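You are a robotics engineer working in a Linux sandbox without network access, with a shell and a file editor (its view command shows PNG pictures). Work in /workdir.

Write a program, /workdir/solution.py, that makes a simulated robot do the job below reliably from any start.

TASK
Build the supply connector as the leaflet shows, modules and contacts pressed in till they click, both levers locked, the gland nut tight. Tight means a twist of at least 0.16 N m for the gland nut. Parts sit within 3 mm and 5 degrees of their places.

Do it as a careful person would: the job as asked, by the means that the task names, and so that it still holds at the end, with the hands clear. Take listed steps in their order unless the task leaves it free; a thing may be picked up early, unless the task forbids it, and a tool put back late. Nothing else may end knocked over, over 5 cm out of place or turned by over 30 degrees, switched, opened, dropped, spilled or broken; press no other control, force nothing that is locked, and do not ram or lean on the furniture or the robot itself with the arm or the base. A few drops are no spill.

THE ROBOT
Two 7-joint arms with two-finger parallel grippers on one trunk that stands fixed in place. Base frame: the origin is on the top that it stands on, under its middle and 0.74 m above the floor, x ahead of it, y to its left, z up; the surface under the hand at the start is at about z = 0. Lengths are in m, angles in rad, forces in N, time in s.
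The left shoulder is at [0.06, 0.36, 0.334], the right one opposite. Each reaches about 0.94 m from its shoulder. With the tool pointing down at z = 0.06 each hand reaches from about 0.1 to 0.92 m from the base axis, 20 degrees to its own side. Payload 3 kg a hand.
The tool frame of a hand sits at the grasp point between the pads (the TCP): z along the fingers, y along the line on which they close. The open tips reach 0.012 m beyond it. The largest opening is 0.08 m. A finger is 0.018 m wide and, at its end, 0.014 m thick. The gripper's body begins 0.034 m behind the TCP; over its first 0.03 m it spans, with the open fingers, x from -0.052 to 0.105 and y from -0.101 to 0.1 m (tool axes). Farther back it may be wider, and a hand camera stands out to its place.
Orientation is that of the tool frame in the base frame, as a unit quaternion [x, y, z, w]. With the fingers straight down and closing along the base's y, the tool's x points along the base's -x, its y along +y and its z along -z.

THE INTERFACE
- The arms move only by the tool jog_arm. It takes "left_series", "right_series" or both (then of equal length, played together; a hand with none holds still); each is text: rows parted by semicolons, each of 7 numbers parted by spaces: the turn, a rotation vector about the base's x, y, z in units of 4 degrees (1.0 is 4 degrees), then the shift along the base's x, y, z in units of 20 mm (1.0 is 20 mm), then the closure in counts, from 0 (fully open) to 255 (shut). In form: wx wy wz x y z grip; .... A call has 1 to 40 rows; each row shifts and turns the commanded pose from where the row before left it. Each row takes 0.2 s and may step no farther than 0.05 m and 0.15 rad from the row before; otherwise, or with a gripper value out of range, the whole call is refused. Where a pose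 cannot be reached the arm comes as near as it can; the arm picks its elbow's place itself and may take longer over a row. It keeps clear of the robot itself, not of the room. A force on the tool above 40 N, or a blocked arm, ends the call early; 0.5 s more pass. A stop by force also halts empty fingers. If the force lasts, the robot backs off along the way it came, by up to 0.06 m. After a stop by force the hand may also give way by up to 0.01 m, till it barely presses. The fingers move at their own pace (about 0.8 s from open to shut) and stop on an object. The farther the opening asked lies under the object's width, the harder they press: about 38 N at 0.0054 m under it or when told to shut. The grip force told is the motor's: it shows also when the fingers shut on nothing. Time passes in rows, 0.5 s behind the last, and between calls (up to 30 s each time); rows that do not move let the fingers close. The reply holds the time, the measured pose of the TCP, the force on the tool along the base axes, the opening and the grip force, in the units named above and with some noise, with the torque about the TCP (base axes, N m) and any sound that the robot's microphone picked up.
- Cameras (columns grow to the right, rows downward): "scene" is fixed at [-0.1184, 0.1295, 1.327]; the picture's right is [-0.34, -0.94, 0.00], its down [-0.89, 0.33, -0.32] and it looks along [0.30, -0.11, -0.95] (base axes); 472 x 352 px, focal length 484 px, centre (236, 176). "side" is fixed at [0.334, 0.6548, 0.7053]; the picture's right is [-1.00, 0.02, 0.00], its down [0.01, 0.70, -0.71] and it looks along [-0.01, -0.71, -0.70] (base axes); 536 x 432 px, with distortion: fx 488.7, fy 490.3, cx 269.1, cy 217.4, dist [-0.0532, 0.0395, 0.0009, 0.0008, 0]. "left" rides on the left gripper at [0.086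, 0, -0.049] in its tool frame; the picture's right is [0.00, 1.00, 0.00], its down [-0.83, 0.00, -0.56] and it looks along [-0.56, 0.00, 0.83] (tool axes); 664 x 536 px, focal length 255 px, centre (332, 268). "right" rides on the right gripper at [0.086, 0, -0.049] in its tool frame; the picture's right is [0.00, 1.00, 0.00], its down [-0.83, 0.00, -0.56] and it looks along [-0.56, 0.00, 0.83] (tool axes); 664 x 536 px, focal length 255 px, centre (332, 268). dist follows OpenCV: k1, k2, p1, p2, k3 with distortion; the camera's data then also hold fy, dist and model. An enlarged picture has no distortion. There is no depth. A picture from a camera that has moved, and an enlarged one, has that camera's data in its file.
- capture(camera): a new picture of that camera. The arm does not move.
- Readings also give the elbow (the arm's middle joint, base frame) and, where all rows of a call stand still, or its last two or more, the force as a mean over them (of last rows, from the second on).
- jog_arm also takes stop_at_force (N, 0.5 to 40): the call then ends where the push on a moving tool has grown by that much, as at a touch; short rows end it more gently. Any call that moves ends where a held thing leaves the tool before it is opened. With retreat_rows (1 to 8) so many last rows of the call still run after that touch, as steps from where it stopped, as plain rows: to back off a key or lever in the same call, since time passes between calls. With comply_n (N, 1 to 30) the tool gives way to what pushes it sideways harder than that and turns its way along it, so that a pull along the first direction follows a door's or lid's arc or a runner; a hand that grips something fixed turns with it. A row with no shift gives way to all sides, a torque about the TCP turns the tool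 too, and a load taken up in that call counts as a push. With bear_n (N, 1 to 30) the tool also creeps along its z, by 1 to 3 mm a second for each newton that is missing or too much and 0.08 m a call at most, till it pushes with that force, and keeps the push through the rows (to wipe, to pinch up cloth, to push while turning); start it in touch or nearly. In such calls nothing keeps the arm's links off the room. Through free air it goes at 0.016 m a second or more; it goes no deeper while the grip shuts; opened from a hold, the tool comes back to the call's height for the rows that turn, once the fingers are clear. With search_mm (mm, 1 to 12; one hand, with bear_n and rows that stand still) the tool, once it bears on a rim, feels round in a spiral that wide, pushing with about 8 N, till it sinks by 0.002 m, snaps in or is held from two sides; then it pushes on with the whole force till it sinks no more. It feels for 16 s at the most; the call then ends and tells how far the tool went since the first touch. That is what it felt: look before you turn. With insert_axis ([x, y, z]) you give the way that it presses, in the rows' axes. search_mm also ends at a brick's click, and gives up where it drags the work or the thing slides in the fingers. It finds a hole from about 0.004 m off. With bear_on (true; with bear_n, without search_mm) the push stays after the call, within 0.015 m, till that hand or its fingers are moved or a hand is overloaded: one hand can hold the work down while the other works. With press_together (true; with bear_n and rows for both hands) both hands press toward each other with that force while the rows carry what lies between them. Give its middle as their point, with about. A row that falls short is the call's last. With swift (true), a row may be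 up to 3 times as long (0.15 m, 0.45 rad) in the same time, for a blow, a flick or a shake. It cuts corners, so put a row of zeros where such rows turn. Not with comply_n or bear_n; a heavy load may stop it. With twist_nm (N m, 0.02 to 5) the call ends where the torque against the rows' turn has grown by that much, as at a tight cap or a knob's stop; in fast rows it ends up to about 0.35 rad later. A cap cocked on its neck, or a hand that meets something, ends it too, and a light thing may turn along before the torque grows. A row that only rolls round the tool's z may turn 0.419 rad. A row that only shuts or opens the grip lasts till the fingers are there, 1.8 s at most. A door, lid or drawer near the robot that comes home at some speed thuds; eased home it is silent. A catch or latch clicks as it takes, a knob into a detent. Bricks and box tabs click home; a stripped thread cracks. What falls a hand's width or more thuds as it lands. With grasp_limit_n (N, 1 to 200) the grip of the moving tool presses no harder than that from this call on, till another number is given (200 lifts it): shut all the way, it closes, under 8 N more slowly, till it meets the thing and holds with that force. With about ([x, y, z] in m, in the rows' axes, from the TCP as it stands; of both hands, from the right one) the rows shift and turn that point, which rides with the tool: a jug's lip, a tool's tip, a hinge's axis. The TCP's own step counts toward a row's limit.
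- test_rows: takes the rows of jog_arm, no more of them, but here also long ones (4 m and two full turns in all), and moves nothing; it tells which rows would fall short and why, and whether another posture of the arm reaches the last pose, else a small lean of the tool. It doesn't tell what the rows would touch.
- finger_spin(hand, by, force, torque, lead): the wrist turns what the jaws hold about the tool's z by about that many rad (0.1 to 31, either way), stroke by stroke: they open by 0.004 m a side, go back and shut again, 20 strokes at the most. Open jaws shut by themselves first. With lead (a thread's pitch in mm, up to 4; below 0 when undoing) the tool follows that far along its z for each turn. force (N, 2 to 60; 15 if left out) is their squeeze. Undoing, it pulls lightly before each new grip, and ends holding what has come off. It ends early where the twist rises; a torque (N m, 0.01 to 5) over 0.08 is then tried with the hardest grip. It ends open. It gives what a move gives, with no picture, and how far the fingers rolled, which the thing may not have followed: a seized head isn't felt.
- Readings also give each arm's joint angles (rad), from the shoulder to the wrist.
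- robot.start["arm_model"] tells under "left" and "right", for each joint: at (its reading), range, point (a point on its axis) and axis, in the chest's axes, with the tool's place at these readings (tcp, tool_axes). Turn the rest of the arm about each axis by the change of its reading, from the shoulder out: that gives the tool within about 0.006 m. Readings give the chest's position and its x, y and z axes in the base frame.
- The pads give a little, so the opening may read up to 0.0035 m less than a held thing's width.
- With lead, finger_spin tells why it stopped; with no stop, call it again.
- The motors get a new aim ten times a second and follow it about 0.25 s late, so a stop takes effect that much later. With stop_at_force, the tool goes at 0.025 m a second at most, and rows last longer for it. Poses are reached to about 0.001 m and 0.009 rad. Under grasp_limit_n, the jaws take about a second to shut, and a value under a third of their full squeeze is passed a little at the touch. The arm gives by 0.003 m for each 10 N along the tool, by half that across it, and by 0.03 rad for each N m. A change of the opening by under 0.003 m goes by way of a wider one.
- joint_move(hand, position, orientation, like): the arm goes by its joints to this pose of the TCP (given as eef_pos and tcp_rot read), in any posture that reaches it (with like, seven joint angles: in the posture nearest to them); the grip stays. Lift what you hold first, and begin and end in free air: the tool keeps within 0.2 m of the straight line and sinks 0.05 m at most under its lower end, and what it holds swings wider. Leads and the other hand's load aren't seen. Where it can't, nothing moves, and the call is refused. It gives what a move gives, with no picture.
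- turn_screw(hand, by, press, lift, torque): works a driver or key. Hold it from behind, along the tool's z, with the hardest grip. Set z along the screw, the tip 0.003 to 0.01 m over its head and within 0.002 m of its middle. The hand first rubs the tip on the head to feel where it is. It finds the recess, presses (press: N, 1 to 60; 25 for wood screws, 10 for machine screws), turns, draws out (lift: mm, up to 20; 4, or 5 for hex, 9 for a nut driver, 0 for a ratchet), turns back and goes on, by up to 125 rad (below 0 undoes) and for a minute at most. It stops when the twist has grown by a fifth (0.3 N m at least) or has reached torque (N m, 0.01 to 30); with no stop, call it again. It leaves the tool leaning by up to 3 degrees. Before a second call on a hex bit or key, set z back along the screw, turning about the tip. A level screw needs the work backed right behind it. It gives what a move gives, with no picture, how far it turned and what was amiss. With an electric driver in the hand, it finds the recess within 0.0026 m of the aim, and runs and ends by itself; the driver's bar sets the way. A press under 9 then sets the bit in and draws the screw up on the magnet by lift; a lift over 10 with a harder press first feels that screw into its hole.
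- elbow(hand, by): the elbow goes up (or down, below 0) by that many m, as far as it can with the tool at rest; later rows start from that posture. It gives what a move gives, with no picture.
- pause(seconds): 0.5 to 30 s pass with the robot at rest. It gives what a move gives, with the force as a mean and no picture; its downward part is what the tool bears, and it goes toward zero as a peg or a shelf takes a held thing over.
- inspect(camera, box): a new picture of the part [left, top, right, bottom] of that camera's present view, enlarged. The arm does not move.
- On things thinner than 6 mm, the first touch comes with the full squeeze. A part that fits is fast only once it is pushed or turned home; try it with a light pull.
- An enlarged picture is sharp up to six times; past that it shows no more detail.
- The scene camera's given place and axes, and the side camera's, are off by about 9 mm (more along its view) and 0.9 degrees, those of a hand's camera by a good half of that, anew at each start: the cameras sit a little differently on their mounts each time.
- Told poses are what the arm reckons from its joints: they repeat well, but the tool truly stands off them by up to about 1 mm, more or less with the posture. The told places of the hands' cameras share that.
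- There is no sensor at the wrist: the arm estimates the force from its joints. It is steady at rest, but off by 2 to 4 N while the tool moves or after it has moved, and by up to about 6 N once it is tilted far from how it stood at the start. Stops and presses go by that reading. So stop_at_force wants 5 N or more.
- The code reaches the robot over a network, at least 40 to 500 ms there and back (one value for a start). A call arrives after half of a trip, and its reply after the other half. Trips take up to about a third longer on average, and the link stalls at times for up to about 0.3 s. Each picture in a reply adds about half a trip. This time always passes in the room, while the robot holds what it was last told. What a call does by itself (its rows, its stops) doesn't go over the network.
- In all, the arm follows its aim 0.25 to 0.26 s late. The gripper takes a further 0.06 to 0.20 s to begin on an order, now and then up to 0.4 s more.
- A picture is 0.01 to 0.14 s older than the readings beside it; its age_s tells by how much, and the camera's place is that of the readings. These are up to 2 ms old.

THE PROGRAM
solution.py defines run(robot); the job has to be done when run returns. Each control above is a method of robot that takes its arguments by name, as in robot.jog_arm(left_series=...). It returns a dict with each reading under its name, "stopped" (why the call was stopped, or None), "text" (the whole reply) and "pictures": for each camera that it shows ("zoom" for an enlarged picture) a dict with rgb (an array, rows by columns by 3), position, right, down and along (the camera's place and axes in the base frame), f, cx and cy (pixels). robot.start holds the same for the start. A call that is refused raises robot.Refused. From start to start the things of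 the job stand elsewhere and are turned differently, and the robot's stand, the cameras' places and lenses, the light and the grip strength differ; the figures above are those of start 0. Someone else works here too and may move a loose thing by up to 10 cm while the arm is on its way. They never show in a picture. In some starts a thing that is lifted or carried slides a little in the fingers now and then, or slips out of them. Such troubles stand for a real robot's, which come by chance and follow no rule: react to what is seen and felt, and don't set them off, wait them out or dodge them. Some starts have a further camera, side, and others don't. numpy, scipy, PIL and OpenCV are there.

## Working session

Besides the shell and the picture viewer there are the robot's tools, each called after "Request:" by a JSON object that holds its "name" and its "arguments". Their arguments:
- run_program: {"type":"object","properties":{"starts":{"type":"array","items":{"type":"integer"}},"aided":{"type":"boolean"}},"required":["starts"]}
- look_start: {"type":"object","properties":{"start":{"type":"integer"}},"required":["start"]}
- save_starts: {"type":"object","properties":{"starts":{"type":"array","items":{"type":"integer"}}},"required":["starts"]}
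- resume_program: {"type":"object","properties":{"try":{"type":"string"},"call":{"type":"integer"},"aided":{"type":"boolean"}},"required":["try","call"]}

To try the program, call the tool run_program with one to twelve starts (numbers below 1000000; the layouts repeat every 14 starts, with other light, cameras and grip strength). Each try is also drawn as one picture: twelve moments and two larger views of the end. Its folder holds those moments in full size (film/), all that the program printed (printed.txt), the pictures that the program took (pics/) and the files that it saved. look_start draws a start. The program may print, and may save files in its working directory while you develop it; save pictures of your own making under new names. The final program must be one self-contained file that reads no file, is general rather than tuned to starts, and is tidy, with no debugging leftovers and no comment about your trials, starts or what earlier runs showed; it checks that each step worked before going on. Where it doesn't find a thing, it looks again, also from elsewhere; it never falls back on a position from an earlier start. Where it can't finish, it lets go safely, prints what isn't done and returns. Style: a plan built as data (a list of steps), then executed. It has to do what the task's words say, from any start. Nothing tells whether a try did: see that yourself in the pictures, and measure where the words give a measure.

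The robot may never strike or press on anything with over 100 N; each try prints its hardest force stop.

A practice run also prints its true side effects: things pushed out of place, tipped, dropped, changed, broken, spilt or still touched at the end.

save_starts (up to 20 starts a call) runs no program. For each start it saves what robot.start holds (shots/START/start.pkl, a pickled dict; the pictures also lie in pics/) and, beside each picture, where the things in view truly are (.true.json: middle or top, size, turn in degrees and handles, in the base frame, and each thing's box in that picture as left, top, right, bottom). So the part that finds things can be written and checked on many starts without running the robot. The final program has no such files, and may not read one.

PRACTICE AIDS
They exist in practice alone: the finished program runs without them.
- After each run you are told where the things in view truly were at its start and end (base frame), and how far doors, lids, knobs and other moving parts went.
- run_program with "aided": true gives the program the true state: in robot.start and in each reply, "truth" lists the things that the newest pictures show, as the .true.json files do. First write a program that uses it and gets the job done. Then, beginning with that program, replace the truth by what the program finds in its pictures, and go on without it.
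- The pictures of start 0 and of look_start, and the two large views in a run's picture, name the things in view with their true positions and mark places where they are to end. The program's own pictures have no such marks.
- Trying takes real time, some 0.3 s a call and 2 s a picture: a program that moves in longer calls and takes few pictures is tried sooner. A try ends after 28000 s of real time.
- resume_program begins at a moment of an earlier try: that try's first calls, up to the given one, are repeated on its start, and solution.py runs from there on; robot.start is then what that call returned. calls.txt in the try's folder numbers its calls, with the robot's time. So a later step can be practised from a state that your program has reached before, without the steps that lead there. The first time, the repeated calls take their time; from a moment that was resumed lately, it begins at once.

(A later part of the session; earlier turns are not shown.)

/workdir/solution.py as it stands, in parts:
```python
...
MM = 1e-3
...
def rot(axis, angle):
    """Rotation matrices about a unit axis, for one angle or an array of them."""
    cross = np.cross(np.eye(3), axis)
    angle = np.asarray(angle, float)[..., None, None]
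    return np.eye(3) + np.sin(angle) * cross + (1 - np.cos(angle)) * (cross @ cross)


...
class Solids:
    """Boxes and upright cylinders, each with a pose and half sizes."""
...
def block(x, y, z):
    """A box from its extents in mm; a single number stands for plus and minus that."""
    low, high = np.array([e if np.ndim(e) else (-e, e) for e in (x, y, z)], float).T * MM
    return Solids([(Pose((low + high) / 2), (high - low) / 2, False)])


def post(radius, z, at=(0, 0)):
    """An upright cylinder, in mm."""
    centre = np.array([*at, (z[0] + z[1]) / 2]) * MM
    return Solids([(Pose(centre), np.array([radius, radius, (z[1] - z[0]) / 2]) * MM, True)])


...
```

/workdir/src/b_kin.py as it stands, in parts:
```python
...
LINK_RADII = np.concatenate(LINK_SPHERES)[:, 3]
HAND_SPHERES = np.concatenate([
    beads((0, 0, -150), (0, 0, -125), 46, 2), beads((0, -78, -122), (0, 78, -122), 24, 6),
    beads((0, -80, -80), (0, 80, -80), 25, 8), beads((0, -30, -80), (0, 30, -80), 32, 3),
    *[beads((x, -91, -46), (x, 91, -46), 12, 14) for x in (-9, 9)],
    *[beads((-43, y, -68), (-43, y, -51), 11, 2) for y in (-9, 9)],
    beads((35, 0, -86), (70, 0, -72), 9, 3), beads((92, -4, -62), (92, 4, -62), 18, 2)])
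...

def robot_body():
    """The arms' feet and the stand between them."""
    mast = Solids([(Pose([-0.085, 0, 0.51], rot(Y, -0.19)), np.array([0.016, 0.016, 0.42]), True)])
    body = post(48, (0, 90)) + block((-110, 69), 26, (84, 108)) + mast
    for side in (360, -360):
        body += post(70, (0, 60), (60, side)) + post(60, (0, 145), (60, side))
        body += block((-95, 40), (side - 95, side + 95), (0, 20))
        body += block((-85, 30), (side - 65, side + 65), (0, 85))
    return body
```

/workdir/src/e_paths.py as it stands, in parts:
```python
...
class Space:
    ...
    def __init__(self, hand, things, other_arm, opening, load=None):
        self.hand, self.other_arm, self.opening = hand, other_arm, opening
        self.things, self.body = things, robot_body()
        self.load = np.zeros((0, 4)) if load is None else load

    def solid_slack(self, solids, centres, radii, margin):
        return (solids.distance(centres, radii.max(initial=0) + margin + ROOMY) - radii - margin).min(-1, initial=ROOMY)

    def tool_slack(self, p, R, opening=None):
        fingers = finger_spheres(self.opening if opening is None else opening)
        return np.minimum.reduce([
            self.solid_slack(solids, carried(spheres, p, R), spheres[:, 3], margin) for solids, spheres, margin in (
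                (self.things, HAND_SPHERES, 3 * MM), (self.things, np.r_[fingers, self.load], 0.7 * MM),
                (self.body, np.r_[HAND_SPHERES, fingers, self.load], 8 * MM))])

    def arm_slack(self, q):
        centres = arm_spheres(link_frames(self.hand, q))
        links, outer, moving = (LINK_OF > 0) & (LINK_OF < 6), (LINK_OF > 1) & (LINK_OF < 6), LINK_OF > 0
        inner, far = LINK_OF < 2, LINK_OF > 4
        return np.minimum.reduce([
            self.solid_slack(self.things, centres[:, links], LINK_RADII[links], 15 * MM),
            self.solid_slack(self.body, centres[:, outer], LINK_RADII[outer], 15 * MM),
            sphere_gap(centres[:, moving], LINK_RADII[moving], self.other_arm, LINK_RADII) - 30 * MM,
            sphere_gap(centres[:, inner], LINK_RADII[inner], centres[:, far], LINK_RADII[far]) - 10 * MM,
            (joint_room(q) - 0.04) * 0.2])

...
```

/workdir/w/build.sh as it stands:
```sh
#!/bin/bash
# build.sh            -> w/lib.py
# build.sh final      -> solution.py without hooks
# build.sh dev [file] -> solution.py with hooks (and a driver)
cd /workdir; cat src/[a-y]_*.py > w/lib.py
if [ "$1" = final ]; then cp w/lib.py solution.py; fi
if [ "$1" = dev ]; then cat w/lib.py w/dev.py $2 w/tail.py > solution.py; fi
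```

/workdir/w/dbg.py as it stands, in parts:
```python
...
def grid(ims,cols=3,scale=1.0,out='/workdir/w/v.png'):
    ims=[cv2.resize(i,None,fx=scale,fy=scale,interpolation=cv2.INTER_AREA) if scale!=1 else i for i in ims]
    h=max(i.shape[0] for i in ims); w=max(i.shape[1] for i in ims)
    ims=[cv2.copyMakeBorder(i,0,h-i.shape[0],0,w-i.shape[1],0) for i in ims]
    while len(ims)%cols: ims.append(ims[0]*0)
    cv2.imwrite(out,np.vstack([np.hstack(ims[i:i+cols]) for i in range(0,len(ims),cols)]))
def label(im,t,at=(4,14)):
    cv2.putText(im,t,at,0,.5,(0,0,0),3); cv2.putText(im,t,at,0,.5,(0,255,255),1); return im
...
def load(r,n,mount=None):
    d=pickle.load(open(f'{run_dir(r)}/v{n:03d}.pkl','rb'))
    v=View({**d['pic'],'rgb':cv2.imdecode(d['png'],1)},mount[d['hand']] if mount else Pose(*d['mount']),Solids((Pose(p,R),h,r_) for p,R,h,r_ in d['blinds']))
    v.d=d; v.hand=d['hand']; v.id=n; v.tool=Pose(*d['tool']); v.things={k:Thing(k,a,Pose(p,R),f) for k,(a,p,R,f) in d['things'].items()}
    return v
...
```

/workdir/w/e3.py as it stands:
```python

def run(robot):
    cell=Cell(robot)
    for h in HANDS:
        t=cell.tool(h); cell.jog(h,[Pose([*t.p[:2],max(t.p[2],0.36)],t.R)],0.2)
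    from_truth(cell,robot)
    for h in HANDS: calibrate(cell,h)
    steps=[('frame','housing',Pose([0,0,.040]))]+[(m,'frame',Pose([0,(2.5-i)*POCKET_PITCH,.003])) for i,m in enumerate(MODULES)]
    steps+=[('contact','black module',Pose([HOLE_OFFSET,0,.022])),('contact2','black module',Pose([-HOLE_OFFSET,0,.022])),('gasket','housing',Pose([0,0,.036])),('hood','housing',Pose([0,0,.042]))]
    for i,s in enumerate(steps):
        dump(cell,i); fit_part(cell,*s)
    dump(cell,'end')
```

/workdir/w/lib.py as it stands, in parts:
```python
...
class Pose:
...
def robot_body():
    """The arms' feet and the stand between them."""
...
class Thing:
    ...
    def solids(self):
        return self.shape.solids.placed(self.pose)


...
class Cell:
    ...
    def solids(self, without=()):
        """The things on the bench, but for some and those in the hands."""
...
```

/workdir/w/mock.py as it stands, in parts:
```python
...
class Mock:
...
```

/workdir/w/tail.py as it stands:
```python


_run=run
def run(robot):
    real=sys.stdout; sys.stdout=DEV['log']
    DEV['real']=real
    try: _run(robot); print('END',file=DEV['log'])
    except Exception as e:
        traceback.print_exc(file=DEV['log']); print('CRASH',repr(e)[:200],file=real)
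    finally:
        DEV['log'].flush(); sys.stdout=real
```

View /workdir/start0/pics/000_side.png

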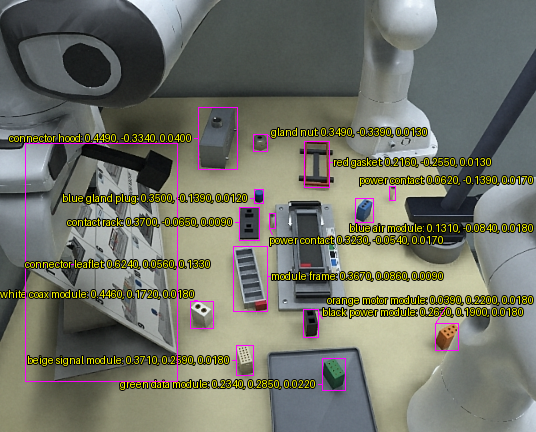

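```bash
cd /workdir && sed -n 15,40p runs/021_start0/calls.log | cut -c1-260; grep '^W' runs/021_start0/calls.log | cut -c1-220; cat w/dbg.py; cat w/mock.py; cat /tmp/m/mk.py; cat w/truth.py w/mklay.py
```

```text
W (0.06, 0.15) (0, 0.2) 180 0 n 2 [ 60. 160.  65.] links [235, 209, 26, 107, 31] hand 31 [275, 170] room 0.79 ["the arm would meet the robot's body"]
12 t=30.0 joint_move right {} p [ 69.6 163.7 131.7] F [0.5, -0.8, 0.8] open 79.9 g 0.0 q [0.265, 0.646, 1.148, 2.384, -1.155, 0.461, -0.183] 
13 t=33.3 joint_move right {} p [ 60.2 150.3  65.3] F [0.2, 0.2, 0.6] open 79.9 g 0.1 q [0.663, 0.611, 0.831, 2.286, -0.857, 0.595, 1.374] 
W (0.06, 0.15) (0, 0.2) 45 0 n 6 [ 60. 180.  65.] links [216, 196, 32, 109, 43] hand 39 [289, 176] room 0.72 ['the arm would meet the other arm']
14 t=36.5 joint_move right {} p [ 62.  143.2  69.8] F [0.4, -0.1, 1.0] open 79.9 g 0.0 q [0.623, 0.604, 0.869, 2.302, -0.857, 0.623, 1.103] 
15 t=39.0 joint_move right {} p [219.7 172.1  67.7] F [-1.2, 0.4, 1.0] open 79.9 g 0.1 q [0.489, 0.637, 0.744, 2.19, -1.098, 0.55, 0.08] 
16 t=41.5 joint_move right {} p [166.9 162.3  56.8] F [0.1, 0.7, 0.1] open 79.9 g 0.0 q [0.524, 0.656, 0.789, 2.227, -1.073, 0.593, -0.826] 
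17 t=43.9 joint_move right {} p [115.7 148.1  47.7] F [1.4, 0.1, 1.6] open 79.9 g 0.1 q [0.553, 0.684, 0.838, 2.258, -1.047, 0.637, -1.742] 
18 t=46.6 joint_move right {} p [143.9 145.9  46.9] F [0.3, 0.1, 1.3] open 79.9 g 0.1 q [0.487, 0.696, 0.845, 2.253, -1.045, 0.635, -2.929] 
19 t=48.3 joint_move right {} p [ 59.7 149.5  65.3] F [0.1, -0.2, 0.7] open 79.9 g 0.1 q [0.552, 0.698, 0.946, 2.274, -1.0, 0.675, -3.255] 
W (0.06, 0.15) (0, 0.2) -45 0 n 6 [ 60. 180.  65.] links [242, 218, 38, 109, 43] hand 45 [288, 178] room 0.36 ['the arm would meet the other arm']
20 t=56.1 joint_move right {} p [ 88.  173.7 128.6] F [0.1, -0.4, 2.3] open 79.9 g 0.1 q [0.349, 0.592, 1.068, 2.332, -0.82, 0.496, -2.995] 
21 t=58.8 joint_move right {} p [410.7 104.4 257. ] F [0.4, 0.3, -0.3] open 79.9 g 0.1 q [0.173, 0.129, 0.789, 2.238, -0.618, 0.604, -2.737] 
22 t=60.9 joint_move right {} p [560.  -97.  519.1] F [0.8, 0.0, 0.1] open 79.9 g 0.2 q [-0.012, -0.347, 0.513, 2.15, -0.393, 0.71, -2.484] 
23 t=63.6 joint_move right {} p [ 456.  -312.8  786.7] F [-0.3, 0.7, -0.1] open 79.9 g 0.0 q [-0.143, -0.805, 0.206, 2.054, -0.225, 0.819, -2.199] 
24 t=66.2 joint_move right {} p [ 329.8 -489.6  763.7] F [0.7, 3.2, 1.1] open 79.9 g 0.3 q [-0.731, -0.915, -0.031, 2.002, 0.56, 1.386, -2.456] stops so far: 1, the hardest at 40 N | stopped (right hand): the force on the tool passed its limit at 40 N (the rea
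W the right arm was stopped: stopped (right hand): the force on the tool passed its limit at 40 N (the readings are from after the stop); the commanded pose is now the measured one
25 t=70.4 joint_move right {} p [ 507.  -263.3  608.5] F [0.3, 0.4, 1.6] open 79.9 g 0.1 q [-0.283, -0.525, 0.295, 1.97, 0.379, 1.328, -0.96] stops so far: 1, the hardest at 40 N
26 t=73.6 joint_move right {} p [410.1  49.1 436. ] F [1.5, -0.5, 1.9] open 79.9 g 0.0 q [0.162, -0.133, 0.625, 1.934, 0.204, 1.279, 0.531] stops so far: 1, the hardest at 40 N
27 t=75.3 joint_move right {} p [288.4 151.5 234.4] F [0.9, 0.2, 2.7] open 79.9 g 0.0 q [0.457, 0.204, 0.663, 2.131, 0.096, 0.866, 0.967] stops so far: 1, the hardest at 40 N
28 t=77.0 joint_move right {} p [ 59.7 149.8  64.9] F [0.0, -0.4, 2.1] open 79.9 g 0.1 q [0.764, 0.538, 0.696, 2.332, 0.016, 0.442, 1.386] stops so far: 1, the hardest at 40 N
W (0.06, 0.15) (0, 0.2) 0 20 n 2 [ 60. 160.  65.] links [202, 185, 53, 102, 31] hand 31 [277, 165] room 0.69 ["the arm would meet the robot's body"]
29 t=80.4 joint_move right {} p [124.5 170.1  83.6] F [-1.0, -0.7, 3.1] open 79.9 g 0.1 q [0.564, 0.595, 0.787, 2.224, -0.147, 0.581, 1.859] stops so far: 1, the hardest at 40 N
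30 t=83.1 joint_move right {} p [186.6 100.3 185.1] F [-0.3, 0.3, 1.1] open 79.9 g 0.0 q [0.255, 0.265, 1.028, 2.264, -0.133, 1.002, 0.74] stops so far: 1, the hardest at 40 N
31 joint_move EXC it found no way there; nothing moved
W the right arm cannot go there: it found no way there; nothing moved
W (0.06, 0.15) (0, 0.2) 90 0 n 6 [ 60. 180.  65.] links [221, 201, 33, 109, 43] hand 47 [289, 176] room 0.86 ['the arm would meet the other arm']
W the right arm cannot go there: it found no way there; nothing moved
W (0.06, 0.15) (0, 0.2) 180 0 n 2 [ 60. 160.  65.] links [235, 209, 26, 107, 31] hand 31 [275, 170] room 0.79 ["the arm would meet the robot's body"]
W (0.06, 0.15) (0, 0.2) 45 0 n 6 [ 60. 180.  65.] links [216, 196, 32, 109, 43] hand 39 [289, 176] room 0.72 ['the arm would meet the other arm']
W (0.06, 0.15) (0, 0.2) -45 0 n 6 [ 60. 180.  65.] links [242, 218, 38, 109, 43] hand 45 [288, 178] room 0.36 ['the arm would meet the other arm']
W the right arm was stopped: stopped (right hand): the force on the tool passed its limit at 40 N (the readings are from after the stop); the commanded pose is now the measured one
W (0.06, 0.15) (0, 0.2) 0 20 n 2 [ 60. 160.  65.] links [202, 185, 53, 102, 31] hand 31 [277, 165] room 0.69 ["the arm would meet the robot's body"]
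W the right arm cannot go there: it found no way there; nothing moved
W the right arm cannot go there: it found no way there; nothing moved
W the right arm cannot go there: it found no way there; nothing moved
W (0.25, 0.3) (-0.19, 0.06) 180 0 n 9 [207. 314.  65.] links [219, 261, 118, 91, 37] hand 40 [363, 223] room 0.74 ["the arm would meet the robot's body"]
W (0.25, 0.3) (-0.19, 0.06) 45 0 n 2 [241. 303.  65.] links [226, 273, 131, 117, 35] hand 38 [361, 222] room 0.78 ["the arm would meet the robot's body"]
W (0.25, 0.3) (-0.19, 0.06) 0 20 n 5 [226. 308.  65.] links [236, 292, 147, 149, 33] hand 35 [368, 226] room 0.67 ["the arm would meet the robot's body"]
W the right arm cannot go there: it found no way there; nothing moved
W the right arm cannot go there: it found no way there; nothing moved
W the right arm cannot go there: it found no way there; nothing moved
W the right arm cannot go there: it found no way there; nothing moved
W (0.06, -0.17) (0, -0.19) 45 0 n 4 [  60. -189.   65.] links [190, 147, 141, 103, 35] hand 39 [33, 77] room -0.01 ["the arm would meet the robot's body"]
W (0.06, -0.17) (0, -0.19) -45 0 n 3 [  60. -184.   65.] links [187, 154, 150, 106, 40] hand 36 [44, 87] room 0.15 ["the arm would meet the robot's body"]
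W no free way for the right arm
W the right arm cannot go there: it found no way there; nothing moved
W the right arm cannot go there: it found no way there; nothing moved
W the right arm cannot go there: it found no way there; nothing moved
W (0.06, -0.17) (-0.03, 0.17) -90 0 n 29 [ 38. -47.  65.] links [110, 56, 53, 21, -23] hand 0 [182, 146] room 0.18 ["the arm would meet the robot's body"]
W the right arm cannot go there: it found no way there; nothing moved
W the right arm cannot go there: it found no way there; nothing moved
W (0.06, -0.17) (-0.03, 0.17) -45 0 n 18 [ 46. -93.  65.] links [141, 86, 79, 44, -9] hand -8 [133, 130] room 0.02 ["the arm would meet the robot's body"]
W the right arm cannot go there: it found no way there; nothing moved
W the right arm cannot go there: it found no way there; nothing moved
W the right arm cannot go there: it found no way there; nothing moved
W (0.27, -0.36) (-0.2, 0) 90 0 n 2 [ 260. -360.   65.] links [317, 364, 178, 125, 33] hand 35 [34, 98] room 0.20 ["the arm would meet the robot's body"]
W (0.27, -0.36) (-0.2, 0) -90 0 n 3 [ 255. -360.   65.] links [323, 365, 195, 121, 28] hand 30 [32, 100] room -0.03 ["the arm would meet the robot's body"]
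W (0.27, -0.36) (-0.2, 0) 180 0 n 12 [ 210. -360.   65.] links [315, 355, 142, 88, 30] hand 36 [27, 65] room 0.07 ["the arm would meet the robot's body"]
W (0.27, -0.36) (-0.2, 0) 45 0 n 9 [ 225. -360.   65.] links [308, 353, 115, 98, 30] hand 37 [-10, 66] room 0.04 ["the arm would meet the robot's body"]
W (0.27, -0.36) (-0.2, 0) -45 0 n 9 [ 225. -360.   65.] links [311, 355, 128, 98, 30] hand 37 [13, 72] room 0.07 ["the arm would meet the robot's body"]
W (0.27, -0.36) (-0.2, 0) 0 20 n 7 [ 235. -360.   65.] links [5, 77, 169, 144, 29] hand 33 [31, 32] room -0.02 ["the arm would meet the robot's body"]
W (0.2, 0) (-0.2, 0) 0 0 n 16 [120.   0.  65.] links [157, 67, -28, 43, -4] hand 1 [203, 109] room 0.29 ["the arm would meet the robot's body"]
W (0.2, 0) (-0.2, 0) 90 0 n 17 [115.   0.  65.] links [160, 69, -33, 42, -13] hand -9 [195, 109] room 0.29 ["the arm would meet the robot's body"]
W (0.2, 0) (-0.2, 0) -90 0 n 9 [155.   0.  65.] links [142, 43, -3, 57, -9] hand -9 [221, 116] room 0.00 ["the arm would meet the robot's body"]
W (0.2, 0) (-0.2, 0) 180 0 n 23 [85.  0. 65.] links [174, 93, -25, 43, -8] hand -4 [193, 102] room 0.24 ["the arm would meet the robot's body"]
W (0.2, 0) (-0.2, 0) 45 0 n 23 [85.  0. 65.] links [175, 97, -21, 45, -13] hand -9 [190, 102] room 0.23 ["the arm would meet the robot's body"]
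W (0.2, 0) (-0.2, 0) -45 0 n 16 [120.   0.  65.] links [168, 109, -11, 69, -2] hand -1 [192, 103] room 0.24 ["the arm would meet the robot's body"]
W (0.2, 0) (-0.2, 0) 0 20 n 24 [80.  0. 65.] links [170, 112, 18, 63, -7] hand -3 [200, 114] room 0.19 ["the arm would meet the robot's body"]
import cv2, numpy as np, json, glob, pickle
from lib import *
def overlay(view, items, others=None, gamma=0.7, zoom=1):
    g=(255*(view.rgb[...,::-1]/255.)**gamma).astype(np.uint8)
    g=cv2.resize(g,None,fx=zoom,fy=zoom,interpolation=cv2.INTER_CUBIC) if zoom!=1 else g.copy()
    for shape,pose in items:
        m=Marks(view,shape,pose,others or Solids(),0)
        sup=Match([m],[np.eye(6)]).support(np.zeros(6)) if len(m.weight) else []
        for p,a,s in zip(m.pixels,m.across,sup):
            t=a[::-1]*[1,-1]*2; p=(p+.5)*zoom-.5
            cv2.line(g,tuple(np.round((p-t)*16).astype(int)),tuple(np.round((p+t)*16).astype(int)),(0,int(255*min(1,s*1.5)),int(255*min(1,2*(1-s)))),1,cv2.LINE_AA,4)
    return g
def grid(ims,cols=3,scale=1.0,out='/workdir/w/v.png'):
    ims=[cv2.resize(i,None,fx=scale,fy=scale,interpolation=cv2.INTER_AREA) if scale!=1 else i for i in ims]
    h=max(i.shape[0] for i in ims); w=max(i.shape[1] for i in ims)
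    ims=[cv2.copyMakeBorder(i,0,h-i.shape[0],0,w-i.shape[1],0) for i in ims]
    while len(ims)%cols: ims.append(ims[0]*0)
    cv2.imwrite(out,np.vstack([np.hstack(ims[i:i+cols]) for i in range(0,len(ims),cols)]))
def label(im,t,at=(4,14)):
    cv2.putText(im,t,at,0,.5,(0,0,0),3); cv2.putText(im,t,at,0,.5,(0,255,255),1); return im
def old(n):
    import meas
    c=meas.L(n); R=c['R']
    return View(dict(position=c['t'],right=R[:,0],down=R[:,1],along=R[:,2],f=c['f'],cx=c['cx'],cy=c['cy'],rgb=c['rgb']))
def show(P): return '%s yaw %.2f tilt %.2f'%(np.round(P.p*1e3,2),np.arctan2(P.R[1,0],P.R[0,0])/DEG,np.arccos(np.clip(P.R[2,2],-1,1))/DEG)
def run_dir(r): return sorted(glob.glob(f'/workdir/runs/{r}*'))[-1] if not str(r).startswith('/') else r
def load(r,n,mount=None):
    d=pickle.load(open(f'{run_dir(r)}/v{n:03d}.pkl','rb'))
    v=View({**d['pic'],'rgb':cv2.imdecode(d['png'],1)},mount[d['hand']] if mount else Pose(*d['mount']),Solids((Pose(p,R),h,r_) for p,R,h,r_ in d['blinds']))
    v.d=d; v.hand=d['hand']; v.id=n; v.tool=Pose(*d['tool']); v.things={k:Thing(k,a,Pose(p,R),f) for k,(a,p,R,f) in d['things'].items()}
    return v
def count(r): return len(glob.glob(run_dir(r)+'/v*.pkl'))
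np.set_printoptions(precision=4,suppress=True,linewidth=200)
def mounts(r): return {h:Pose(*m) for h,m in pickle.load(open('/workdir/w/mounts.pkl','rb'))[run_dir(r)].items()}
def rect(v,P,ur,vr,s=0.2,step=10,gamma=.7):
    "plane z=0 of pose P; u along P.x, v along P.y; mm"
    u,w=np.meshgrid(np.arange(*ur,s),np.arange(*vr,s)); px=v.project(P(np.stack([u,w,0*u],-1)*MM)).astype(np.float32)
    g=cv2.remap(np.ascontiguousarray(v.rgb[...,::-1]),px,None,cv2.INTER_CUBIC); g=(255*(g/255.)**gamma).astype(np.uint8); o=g.copy()
    for a in range(-1000,1000,step):
        x=int(round((a-ur[0])/s)); y=int(round((a-vr[0])/s)); cv2.line(o,(x,0),(x,len(g)),(0,255,255)); cv2.line(o,(0,y),(g.shape[1],y),(0,255,255))
    g=cv2.addWeighted(g,.8,o,.2,0)
    for a in range(-1000,1000,step):
        x=int(round((a-ur[0])/s)); y=int(round((a-vr[0])/s)); cv2.putText(g,str(a),(x+1,10),0,.33,(0,255,255)); cv2.putText(g,str(a),(0,y-1),0,.33,(0,255,255))
    return g
import pickle, numpy as np
from lib import *
class Mock:
    class Refused(Exception): pass
    def __init__(s,k):
        s.start=pickle.load(open(f'/workdir/shots/{k}/start.pkl','rb')); s.r=dict(s.start); s.t=0
        s.q={h:np.array(s.r[h+'_joint angles']) for h in HANDS}; s.open={h:.08 for h in HANDS}
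        import json,glob
        s.start['truth']=[t for f in glob.glob(f'/workdir/shots/{k}/pics/*.true.json') for t in json.load(open(f))['things']]
        s.cmd={h:Pose(*tool_frames(h,s.q[h])) for h in HANDS}
    def reply(s,**k):
        r=dict(clock=s.t,stopped=None,text='',pictures={})
        for h in HANDS:
            p,R=tool_frames(h,s.q[h]); r.update({h+'_eef_pos':p.tolist(),h+'_tcp_rot':Rotation.from_matrix(R).as_quat().tolist(),h+'_joint angles':s.q[h].round(3).tolist(),h+'_opening':s.open[h],h+'_grasp_force':0,h+'_contact_force':[0,0,0]})
        r.update(k); return r
    def joint_move(s,hand,position,orientation,like):
        s.t+=1.3+1.3*np.abs(s.q[hand]-like).max(); s.q[hand]=np.array(like); s.cmd[hand]=Pose(*tool_frames(hand,s.q[hand])); return s.reply()
    def jog_arm(s,left_series=None,right_series=None,**k):
        h='left' if left_series else 'right'
        for row in (left_series or right_series).split(';'):
            v=np.array(row.split(),float); c=s.cmd[h]; assert np.linalg.norm(v[3:6])*.02<=.05 and np.linalg.norm(v[:3])*4*DEG<=.15
            s.cmd[h]=Pose(c.p+v[3:6]*.02,turn(v[:3]*4*DEG)@c.R); q,ok=follow(h,s.q[h][None],s.cmd[h]); s.q[h]=q[0]; s.open[h]=.08*(1-v[6]/255); s.t+=.2
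            if joint_room(q[0])<0 or not ok[0]: return s.reply(text='hand out of reach')
        return s.reply()
    def pic(s,h,box=(0,0,664,536)):
        c=Pose(*tool_frames(h,s.q[h]))*CAMERA; z=664/(box[2]-box[0])
        return dict(rgb=np.zeros((536,664,3),np.uint8),position=c.p,right=c.R[:,0],down=c.R[:,1],along=c.R[:,2],f=254.9*z,cx=(332-box[0])*z,cy=(268-box[1])*z)
    def capture(s,camera): return dict(text='',pictures={camera:s.pic(camera)})
    def inspect(s,camera,box): return dict(text='',pictures={'zoom':s.pic(camera,box)})
import sys,time; sys.path.insert(0,'/workdir'); sys.path.insert(0,'/workdir/w')
import solution as S, mock
S.calibrate=lambda c,h:None
t=time.time(); S.run(mock.Mock(int(sys.argv[1]))); print(time.time()-t)
import json,glob,os,numpy as np
from lib import *
def merged(k):
    d={}
    for f in sorted(glob.glob('/workdir/shots/*/pics/*.true.json')):
        if int(f.split('/')[3])%14!=k: continue
        for t in json.load(open(f))['things']:
            n=t['name']
            if n=='power contact':
                n='power contact' if 'power contact' not in d or np.linalg.norm(np.array(d['power contact']['centre'])-t['centre'])<0.01 else 'power contact2'
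            d.setdefault(n,t)
    return d
BY={0:.02,1:-.18,2:-.08,3:-.18,4:-.18,5:-.18,6:-.18,7:-.08,8:-.03,9:-.03,10:.02,11:-.08,12:-.08,13:-.03}
def topose(t):
    n=t['name']; c=np.array(t['centre']); y=t['yaw']*DEG
    if 'module' in n.split()[-1:]: 
        R=rot(Z,y+90*DEG)@rot(X,t['tilt']*DEG); return n.split()[0]+' module','module',Pose(c-R@[0,0,.018],R)
    kind={'module frame':'frame','red gasket':'gasket','connector hood':'hood','blue gland plug':'plug','gland nut':'nut','power contact':'contact','connector leaflet':'leaflet','contact rack':'rack','gasket rest':'rest','module tray':'tray'}[n]
    R=rot(Z,y+90*DEG)
    if kind=='nut': R=rot(Z,y)
    if kind=='contact': R=R@rot(X,t['tilt']*DEG); return kind,kind,Pose(c-R@[0,0,.017],R)
    p=np.array([c[0],c[1],t['foot_top_z'][0]])
    if kind=='frame': p-=R@[0,.004,0]
    if kind=='leaflet': p-=R@[.0965,0,0]
    return kind,kind,Pose(p,R)
def layout(k):
    out={'housing':('housing',Pose([0.255,BY[k],0]))}
    for n,t in merged(k).items():
        if 'size' in t:
            a,kind,P=topose(t); out[a+('2' if n.endswith('2') else '')]=(kind,P)
    if 'rest' not in out: g=out['gasket'][1]; out['rest']=('rest',Pose([*g.p[:2],0],g.R))
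    return out
from dbg import *; import truth
LAY={}
for k in range(14):
    d=truth.merged(k)
    for r in glob.glob('/workdir/runs/01[67]_*'):
        if int(r.split('start')[1])%14!=k: continue
        for n in range(1,count(r)+1):
            for t in pickle.load(open(f'{r}/v{n:03d}.pkl','rb'))['truth'] or []:
                nm=t['name']
                if nm=='power contact' and nm in d and np.linalg.norm(np.array(d[nm]['centre'])-t['centre'])>0.01: nm+='2'
                if nm not in d: print(k,'new',nm)
                elif 'size' in t and np.linalg.norm(np.array(d[nm]['centre'])-t['centre'])>0.003: print(k,r[-7:],n,'moved',nm,d[nm]['centre'],t['centre']); 
                d.setdefault(nm,t)
    out={'housing':('housing',Pose([0.255,truth.BY[k],0]))}
    for n,t in d.items():
        if 'size' in t:
            a,kind,P=truth.topose(t); out[a+('2' if n.endswith('2') else '')]=(kind,P)
    if 'rest' not in out: g=out['gasket'][1]; out['rest']=('rest',Pose([*g.p[:2],0],g.R))
    LAY[k]={n:(a,P.p,P.R) for n,(a,P) in out.items()}
    print(k,len(out),[n for n in ('tray','rack','contact','contact2') if n not in out],[(n,round(np.degrees(np.arccos(P.R[2,2])))) for n,(a,P) in out.items() if P.R[2,2]<.999])
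pickle.dump(LAY,open('layouts.pkl','wb'))
```

```bash
cd /workdir/w && cat > t15.py <<'E'
from dbg import *
LAY=pickle.load(open('layouts.pkl','rb'))
ims=[]
col={'beige':(170,200,220),'blue':(255,80,0),'black':(20,20,20),'green':(0,160,0),'orange':(0,120,255),'white':(255,255,255)}
for k,L in LAY.items():
    im=np.full((330,640,3),130,np.uint8)
    def px(p): return (int(250-p[1]*500),int(310-p[0]*500))
    def draw(S,c):
        for P,h,r in S.items:
            if r: cv2.circle(im,px(P.p),max(1,int(h[0]*500)),c,-1)
            else:
                pts=P(np.array(list(product(*[(-a,a) for a in h])))); cv2.fillConvexPoly(im,cv2.convexHull(np.array([px(p) for p in pts])),c)
    draw(robot_body(),(200,200,200))
    for n in sorted(L,key=lambda n:n not in('tray','rest','rack')):
        a,p,R=L[n]; t=Thing(n,a,Pose(p,R))
        c=col.get(n.split()[0]) or {'tray':(100,100,100),'gasket':(0,0,255),'hood':(160,100,100),'plug':(255,200,0),'nut':(0,255,255),'contact':(255,0,255),'frame':(180,255,180),'housing':(80,80,80),'leaflet':(220,220,220)}.get(a,(50,50,50))
        draw(t.solids(),c)
    label(im,str(k)); ims.append(im)
grid(ims,3,0.85)
E
../w/build.sh; python t15.py
```

```text
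(no output)
```

View /workdir/w/v.png

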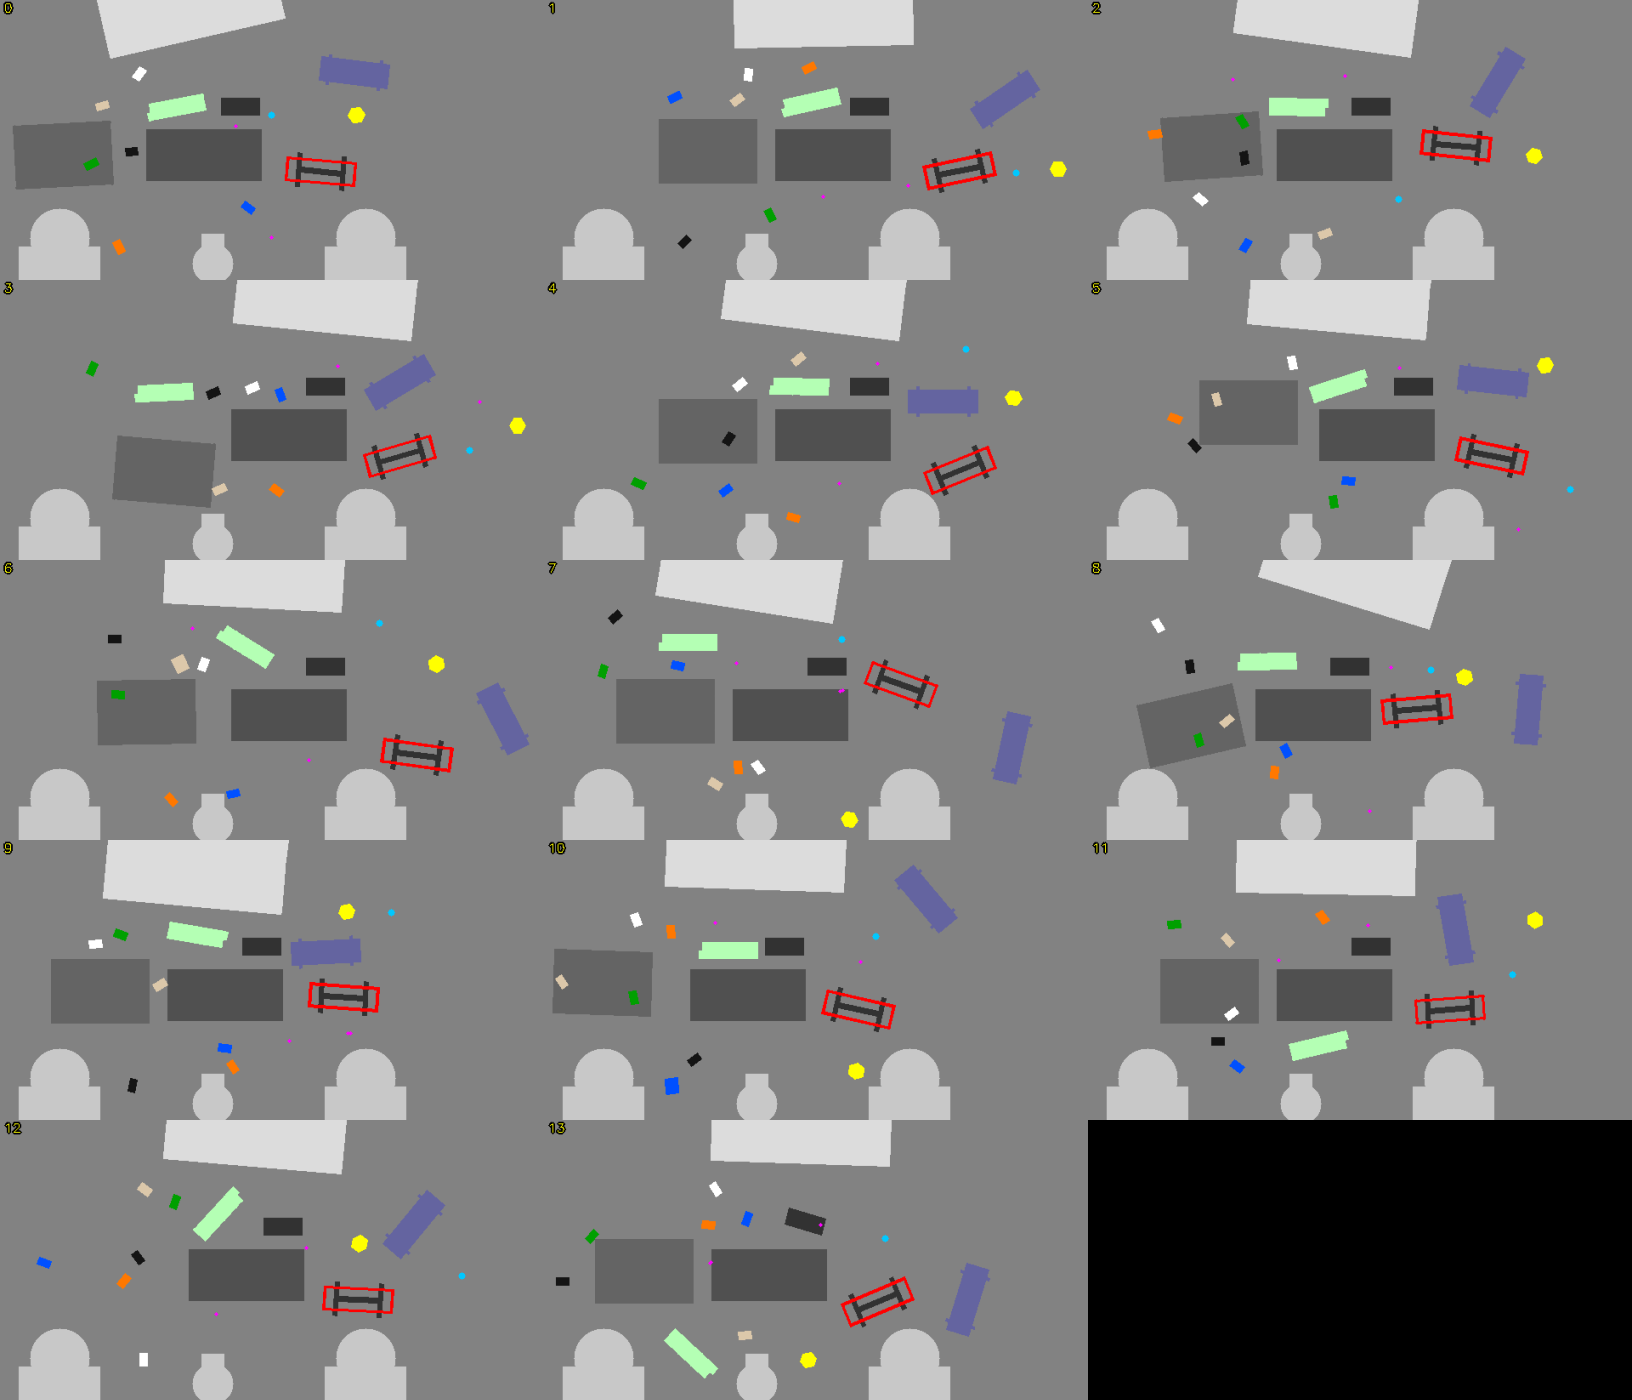

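```bash
cd /workdir && python - <<'E'
import re
s=open('src/b_kin.py').read()
a=s.index('def robot_body')
s=s[:a]+'''def arm_feet():
    feet = Solids()
    for side in (360, -360):
        feet += post(70, (0, 60), (60, side)) + post(60, (0, 145), (60, side))
        feet += block((-95, 40), (side - 95, side + 95), (0, 20))
        feet += block((-85, 30), (side - 65, side + 65), (0, 85))
    return feet


FEET = arm_feet()
STAND = (post(48, (0, 90)) + block((-110, 69), 26, (84, 108))
         + Solids([(Pose([-0.085, 0, 0.51], rot(Y, -0.19)), np.array([0.016, 0.016, 0.42]), True)]))
'''
open('src/b_kin.py','w').write(s)
s=open('src/e_paths.py').read()
s=s.replace('''        self.things, self.body = things, robot_body()
''','''        self.things = things
''')
s=s.replace('''                (self.body, np.r_[HAND_SPHERES, fingers, self.load], 8 * MM))])''','''                (FEET, HAND_SPHERES, 44 * MM), (FEET + STAND, np.r_[HAND_SPHERES, fingers, self.load], 8 * MM))])''')
s=s.replace('''            self.solid_slack(self.body, centres[:, outer], LINK_RADII[outer], 15 * MM),
''','''            self.solid_slack(STAND, centres[:, outer], LINK_RADII[outer], 15 * MM),
            self.solid_slack(FEET, centres[:, outer], LINK_RADII[outer], 40 * MM),
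''')
s=s.replace("LINK_RADII) - 30 * MM","LINK_RADII) - 40 * MM").replace("LINK_RADII[far]) - 10 * MM","LINK_RADII[far]) - 25 * MM")
open('src/e_paths.py','w').write(s)
s=open('src/f_cell.py').read()
s=s.replace('robot_body()','FEET + STAND')
open('src/f_cell.py','w').write(s)
E
sed -i 's/robot_body()/FEET+STAND/' w/t15.py; w/build.sh dev w/e3.py; mkdir -p /tmp/m; cd /tmp/m; cat > mk.py <<'E'
import sys,time; sys.path.insert(0,'/workdir'); sys.path.insert(0,'/workdir/w')
import solution as S, mock
S.calibrate=lambda c,h:None
t=time.time(); S.run(mock.Mock(int(sys.argv[1]))); print(time.time()-t)
E
python mk.py 0; grep -E '^(move|Trace|END)|Error|Trouble' calls.log | cut -c1-200
```

```text
57.863483905792236
move frame right [ 0.   0.  23.5] yaw -90.00 tilt 180.00 0.0 0.0546 [255.  20.  40.] yaw 0.00 tilt 0.00
move beige module right [ 0.   0.  30.5] yaw 90.00 tilt 180.00 0.0 0.046 [255.   71.5  43. ] yaw 180.00 tilt 0.00
move blue module left [ 0.   0.  30.5] yaw -90.00 tilt 180.00 0.0 0.046 [255.   50.9  43. ] yaw 180.00 tilt 0.00
move black module right [ 0.   0.  30.5] yaw -90.00 tilt 180.00 0.0 0.046 [255.   30.3  43. ] yaw 0.00 tilt 0.00
move green module right [ 0.   0.  30.5] yaw 90.00 tilt 180.00 0.0 0.046 [255.    9.7  43. ] yaw 180.00 tilt 0.00
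move orange module right [ 0.    1.75 30.03] yaw 90.00 tilt 150.00 1.5707963267948966 0.046 [255.   -10.9   45.33] yaw 180.00 tilt 0.00
move white module left [ 0.   0.  30.5] yaw 90.00 tilt 180.00 0.0 0.046 [255.  -31.5  43. ] yaw 0.00 tilt 0.00
move contact right [ 0.   0.  31.5] yaw 90.00 tilt 180.00 0.0 0.027 [262.5  30.3  65. ] yaw 45.00 tilt 0.00
move contact2 left [ 0.   0.  31.5] yaw -90.00 tilt 180.00 0.0 0.027 [247.5  30.3  65. ] yaw -90.00 tilt 0.00
move gasket left [ 0. 20. 13.] yaw -90.00 tilt 180.00 0.5 0.0732 [255.  20.  36.] yaw 180.00 tilt 0.00
move hood right [ 0.   0.  55.5] yaw 90.00 tilt 180.00 0.0 0.07139999999999999 [255.  20.  42.] yaw 180.00 tilt 0.00
END
```

Request:
{"name": "run_program", "arguments": {"starts": [0], "aided": true}}

```text
start 0: the program ran to its end; ended at 289 s after 157 calls; force stops 0; side effects: x1 motor is still touched; picture: runs/022_start0/film.png
truly, at the start (base frame, m): module frame middle [0.367, 0.086, 0.009], turned -79.0 degrees; red gasket middle [0.216, -0.255, 0.013], turned -95.0 degrees; connector hood middle [0.449, -0.334, 0.04], turned -97.0 degrees; blue gland plug middle [0.35, -0.139, 0.012], turned -155.0 degrees; beige signal module middle [0.371, 0.259, 0.018], turned 15.0 degrees; blue air module middle [0.131, -0.084, 0.018], turned -38.0 degrees; black power module middle [0.263, 0.19, 0.018], turned 6.0 degrees; green data module middle [0.234, 0.285, 0.022], turned 26.0 degrees; orange motor module middle [0.039, 0.22, 0.018], turned -63.0 degrees; white coax module middle [0.446, 0.172, 0.018], turned -126.0 degrees; power contact middle [0.323, -0.054, 0.017], turned 4.0 degrees; power contact middle [0.062, -0.139, 0.017], turned 33.0 degrees; gland nut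 middle [0.349, -0.339, 0.013], turned -115.0 degrees; connector leaflet middle [0.624, 0.056, 0.133], turned -77.0 degrees; contact rack middle [0.37, -0.065, 0.009], turned -90.0 degrees
truly, at the end (base frame, m): module frame middle [0.255, 0.025, 0.049], turned -90.0 degrees; red gasket middle [0.216, -0.255, 0.013], turned -95.0 degrees; connector hood middle [0.449, -0.334, 0.04], turned -97.0 degrees; blue gland plug middle [0.35, -0.139, 0.012], turned -155.0 degrees; beige signal module middle [0.255, 0.072, 0.061], turned 90.0 degrees; blue air module middle [0.255, 0.052, 0.061], turned 89.0 degrees; black power module middle [0.255, 0.031, 0.061], turned 90.0 degrees; green data module middle [0.255, 0.011, 0.061], turned 90.0 degrees; orange motor module middle [0.039, 0.22, 0.072], turned -64.0 degrees; white coax module middle [0.446, 0.172, 0.018], turned -126.0 degrees; power contact middle [0.323, -0.054, 0.017], turned 4.0 degrees; power contact middle [0.062, -0.139, 0.017], turned 33.0 degrees; gland nut middle [0.349, -0.339, 0.013], turned -115.0 degrees; left locking lever middle [0.255, 0.123, 0.027], turned to 48.0 degrees (shut 0.0, open 48.0); module tray middle [0.255, 0.351, 0.006], turned -87.0 degrees; right locking lever middle [0.255, -0.083, 0.027], turned to 48.0 degrees (shut 0.0, open 48.0)
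truly, parts that move: left locking lever turns from 0 (shut) to 48 (open) degrees: 48 at the start, 48 to 48 on the way, 48 at the end; right locking lever turns from 0 (shut) to 48 (open) degrees: 48 at the start, 48 to 48 on the way, 48 at the end
CRASH Trouble('the right arm cannot go there: it found no way there; nothing moved')
```

```bash
cd /workdir && grep -v '^[0-9 ]' runs/022_start0/calls.log | cut -c1-200 | tail -42; grep -E '^[0-9]' runs/022_start0/calls.log | tail -8 | cut -c1-250
```

```text
held blue module moved [-0.0317 -0.4734 -1.2013] [ 0.0764 -1.1133  0.47  ] 0.6229083546721591 145.25448656588378
held blue module moved [-0.1886 -0.0129  0.1492] [-0.07    0.2357 -0.1457] 0.6100341480973717 139.07939281337184
host frame [255.15  20.4   40.3 ] yaw -0.58 tilt 0.00 moved [ 0.8647  0.5981 -0.2405] 0.8027370080669247 160.565054275884
held blue module moved [ 0.135  -0.0293 -0.0561] [ 0.0948 -0.1486  0.0915] 0.5824043608108447 123.62411386556099
host frame [254.12  20.41  40.69] yaw -1.11 tilt 0.00 moved [-0.1705  0.6144  0.1478] 0.6902831435109005 109.81876190303444
in True [ 0.0464 -0.3197  3.9163] [ 0.1  0.  -2.4]
bear [ 0.3464 -0.5197  0.2163] [-4.8  2.8 21.1] heard: snap
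held blue module moved [-0.4582 -0.15    0.3736] [ 0.0253 -2.6889 -0.1891] 0.41308725019580306 103.5326311250711
seated blue module [255.54  50.47  43.59] yaw 178.80 tilt 0.00 [ 0.8248 -0.8431 -0.0971] 0.6729710557446198
STATE 3 call 96
move black module right [ 0.   0.  30.5] yaw -90.00 tilt 180.00 0.0 0.046 [254.37  30.1   43.54] yaw -0.48 tilt 0.00
loose black module [263.95 190.1    0.  ] yaw -84.08 tilt 0.00 moved [0.9496 0.101  0.    ] 0.7635647903224749 120.26413004114156
gripped 29.9 (np.float64(0.0001505404711522096), np.float64(0.004531391732691136))
held black module moved [ 0.1114 -0.154  -0.7688] [-0.0215  0.0672  0.0326] 0.7271903256996024 122.0519305917934
held black module moved [-0.057  -0.0061  0.0696] [-0.0704  0.0538 -0.1627] 0.6454336431346174 122.00708889585295
host frame [255.96  20.47  40.54] yaw 0.02 tilt 0.00 moved [ 1.6713  0.6684 -0.0024] 0.729423511667161 256.35417864607155
held black module moved [ 0.0617 -0.0102 -0.0382] [ 0.028  -0.0365  0.1169] 0.6304800212879887 122.03903705072989
host frame [253.5   20.66  40.67] yaw 0.02 tilt 0.00 moved [-0.7902  0.8612  0.1322] 0.6544965873826193 232.9418640760773
in True [ 0.7906  0.5014 11.3652] [1.  1.  0.2]
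bear [ 0.9906  1.1014 -0.2348] [-1.9 -4.  22.1] heard: snap
held black module moved [ 0.4419 -0.0086 -0.2834] [ 0.2651 -0.1656  0.2925] 0.5878180627478888 101.52996891909474
seated black module [254.3   31.67  44.11] yaw -0.14 tilt 0.00 [0.8038 0.7093 0.4374] 0.5416483691283985
STATE 4 call 125
move green module right [ 0.   0.  30.5] yaw 90.00 tilt 180.00 0.0 0.046 [254.2    9.5   43.54] yaw 179.52 tilt 0.00
loose green module [235.25 286.06   4.  ] yaw 116.15 tilt 0.00 moved [1.2459 1.0566 0.    ] 0.5888660203699276 148.15176693158094
gripped 29.2 (np.float64(0.000522179692538344), np.float64(0.00323355971435846))
held green module moved [ 0.1782  0.1222 -1.1063] [ 0.0237 -0.7429 -0.0283] 0.598143907775192 150.63882251719946
held green module moved [0.027  0.0044 0.024 ] [-0.0829  0.1618 -0.1661] 0.5996482060003224 150.5153469488324
host frame [254.56  21.29  40.11] yaw -0.02 tilt 0.00 moved [ 0.2713  1.4939 -0.4332] 0.7380973452066596 217.35964207149976
held green module moved [ 0.0676  0.0037 -0.032 ] [-0.0109 -0.0411  0.1398] 0.584295036288193 150.55847168109094
host frame [254.52  21.56  40.55] yaw 0.04 tilt 0.00 moved [0.234  1.7566 0.006 ] 0.7520946734215586 189.00797439699141
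in True [ 0.107  -0.1744  3.072 ] [-0.1  0.4  0. ]
bear [ 0.507  -0.1744 -0.128 ] [-3.4 -6.6 21.3] heard: snap
held green module moved [ 0.1714 -0.0085 -0.1578] [ 0.0582 -0.1879  0.1673] 0.5558710895963586 129.39094534920918
seated green module [255.06  10.9   43.9 ] yaw 179.98 tilt 0.00 [ 0.5261 -0.3577  0.3504] 0.5608404131568409
STATE 5 call 148
move orange module right [ 0.    1.75 30.03] yaw 90.00 tilt 150.00 1.5707963267948966 0.046 [254.03 -11.1   45.87] yaw 179.52 tilt 0.00
loose orange module [ 38.43 222.38  -0.  ] yaw -153.85 tilt 0.00 moved [-0.5703  2.3847 -0.    ] 0.3976884625279461 139.47015856894896
gripped 29.5 (np.float64(0.0008823003898294849), np.float64(0.0035801897481982955))
held orange module moved [ 0.6426 -0.6798 -2.0867] [ 0.0856 -4.064  -0.2105] 0.6825458551678687 120.05121634112818
Traceback (most recent call last):
<run_path>.Trouble: the right arm cannot go there: it found no way there; nothing moved
150 t=279.2 joint_move right {} p [ 39.5 219.1  85.7] F [0.8, -0.5, 2.9] open 46.4 g 0.0 q [0.644, 0.763, 0.747, 2.171, -1.518, 0.089, 0.609] 
151 t=279.2 inspect right {'box': [240, 176, 397, 302]} p [ 39.5 219.1  85.7] F [0.8, -0.5, 2.9] open 46.4 g 0.0  
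152 t=282.0 jog_arm right {'right_series': 5} p [ 39.6 220.4  68.6] F [0.2, 0.0, 2.6] open 46.4 g 0.0  
153 t=284.6 jog_arm right {'right_series': 8, 'stop_at_force': 8} p [ 39.8 221.1  30.4] F [0.5, 0.4, 2.8] open 46.4 g 0.1  
154 t=286.1 jog_arm right {'right_series': 1} p [ 39.7 221.1  30.7] F [0.7, 0.3, 3.3] open 29.5 g 38.0  
155 t=287.9 jog_arm right {'right_series': 4} p [ 39.3 220.1  85.1] F [0.2, 0.6, 1.8] open 29.5 g 38.2  
156 t=287.9 inspect right {'box': [221, 288, 414, 444]} p [ 39.3 220.1  85.1] F [0.2, 0.6, 1.8] open 29.5 g 38.2  
157 joint_move EXC it found no way there; nothing moved
```

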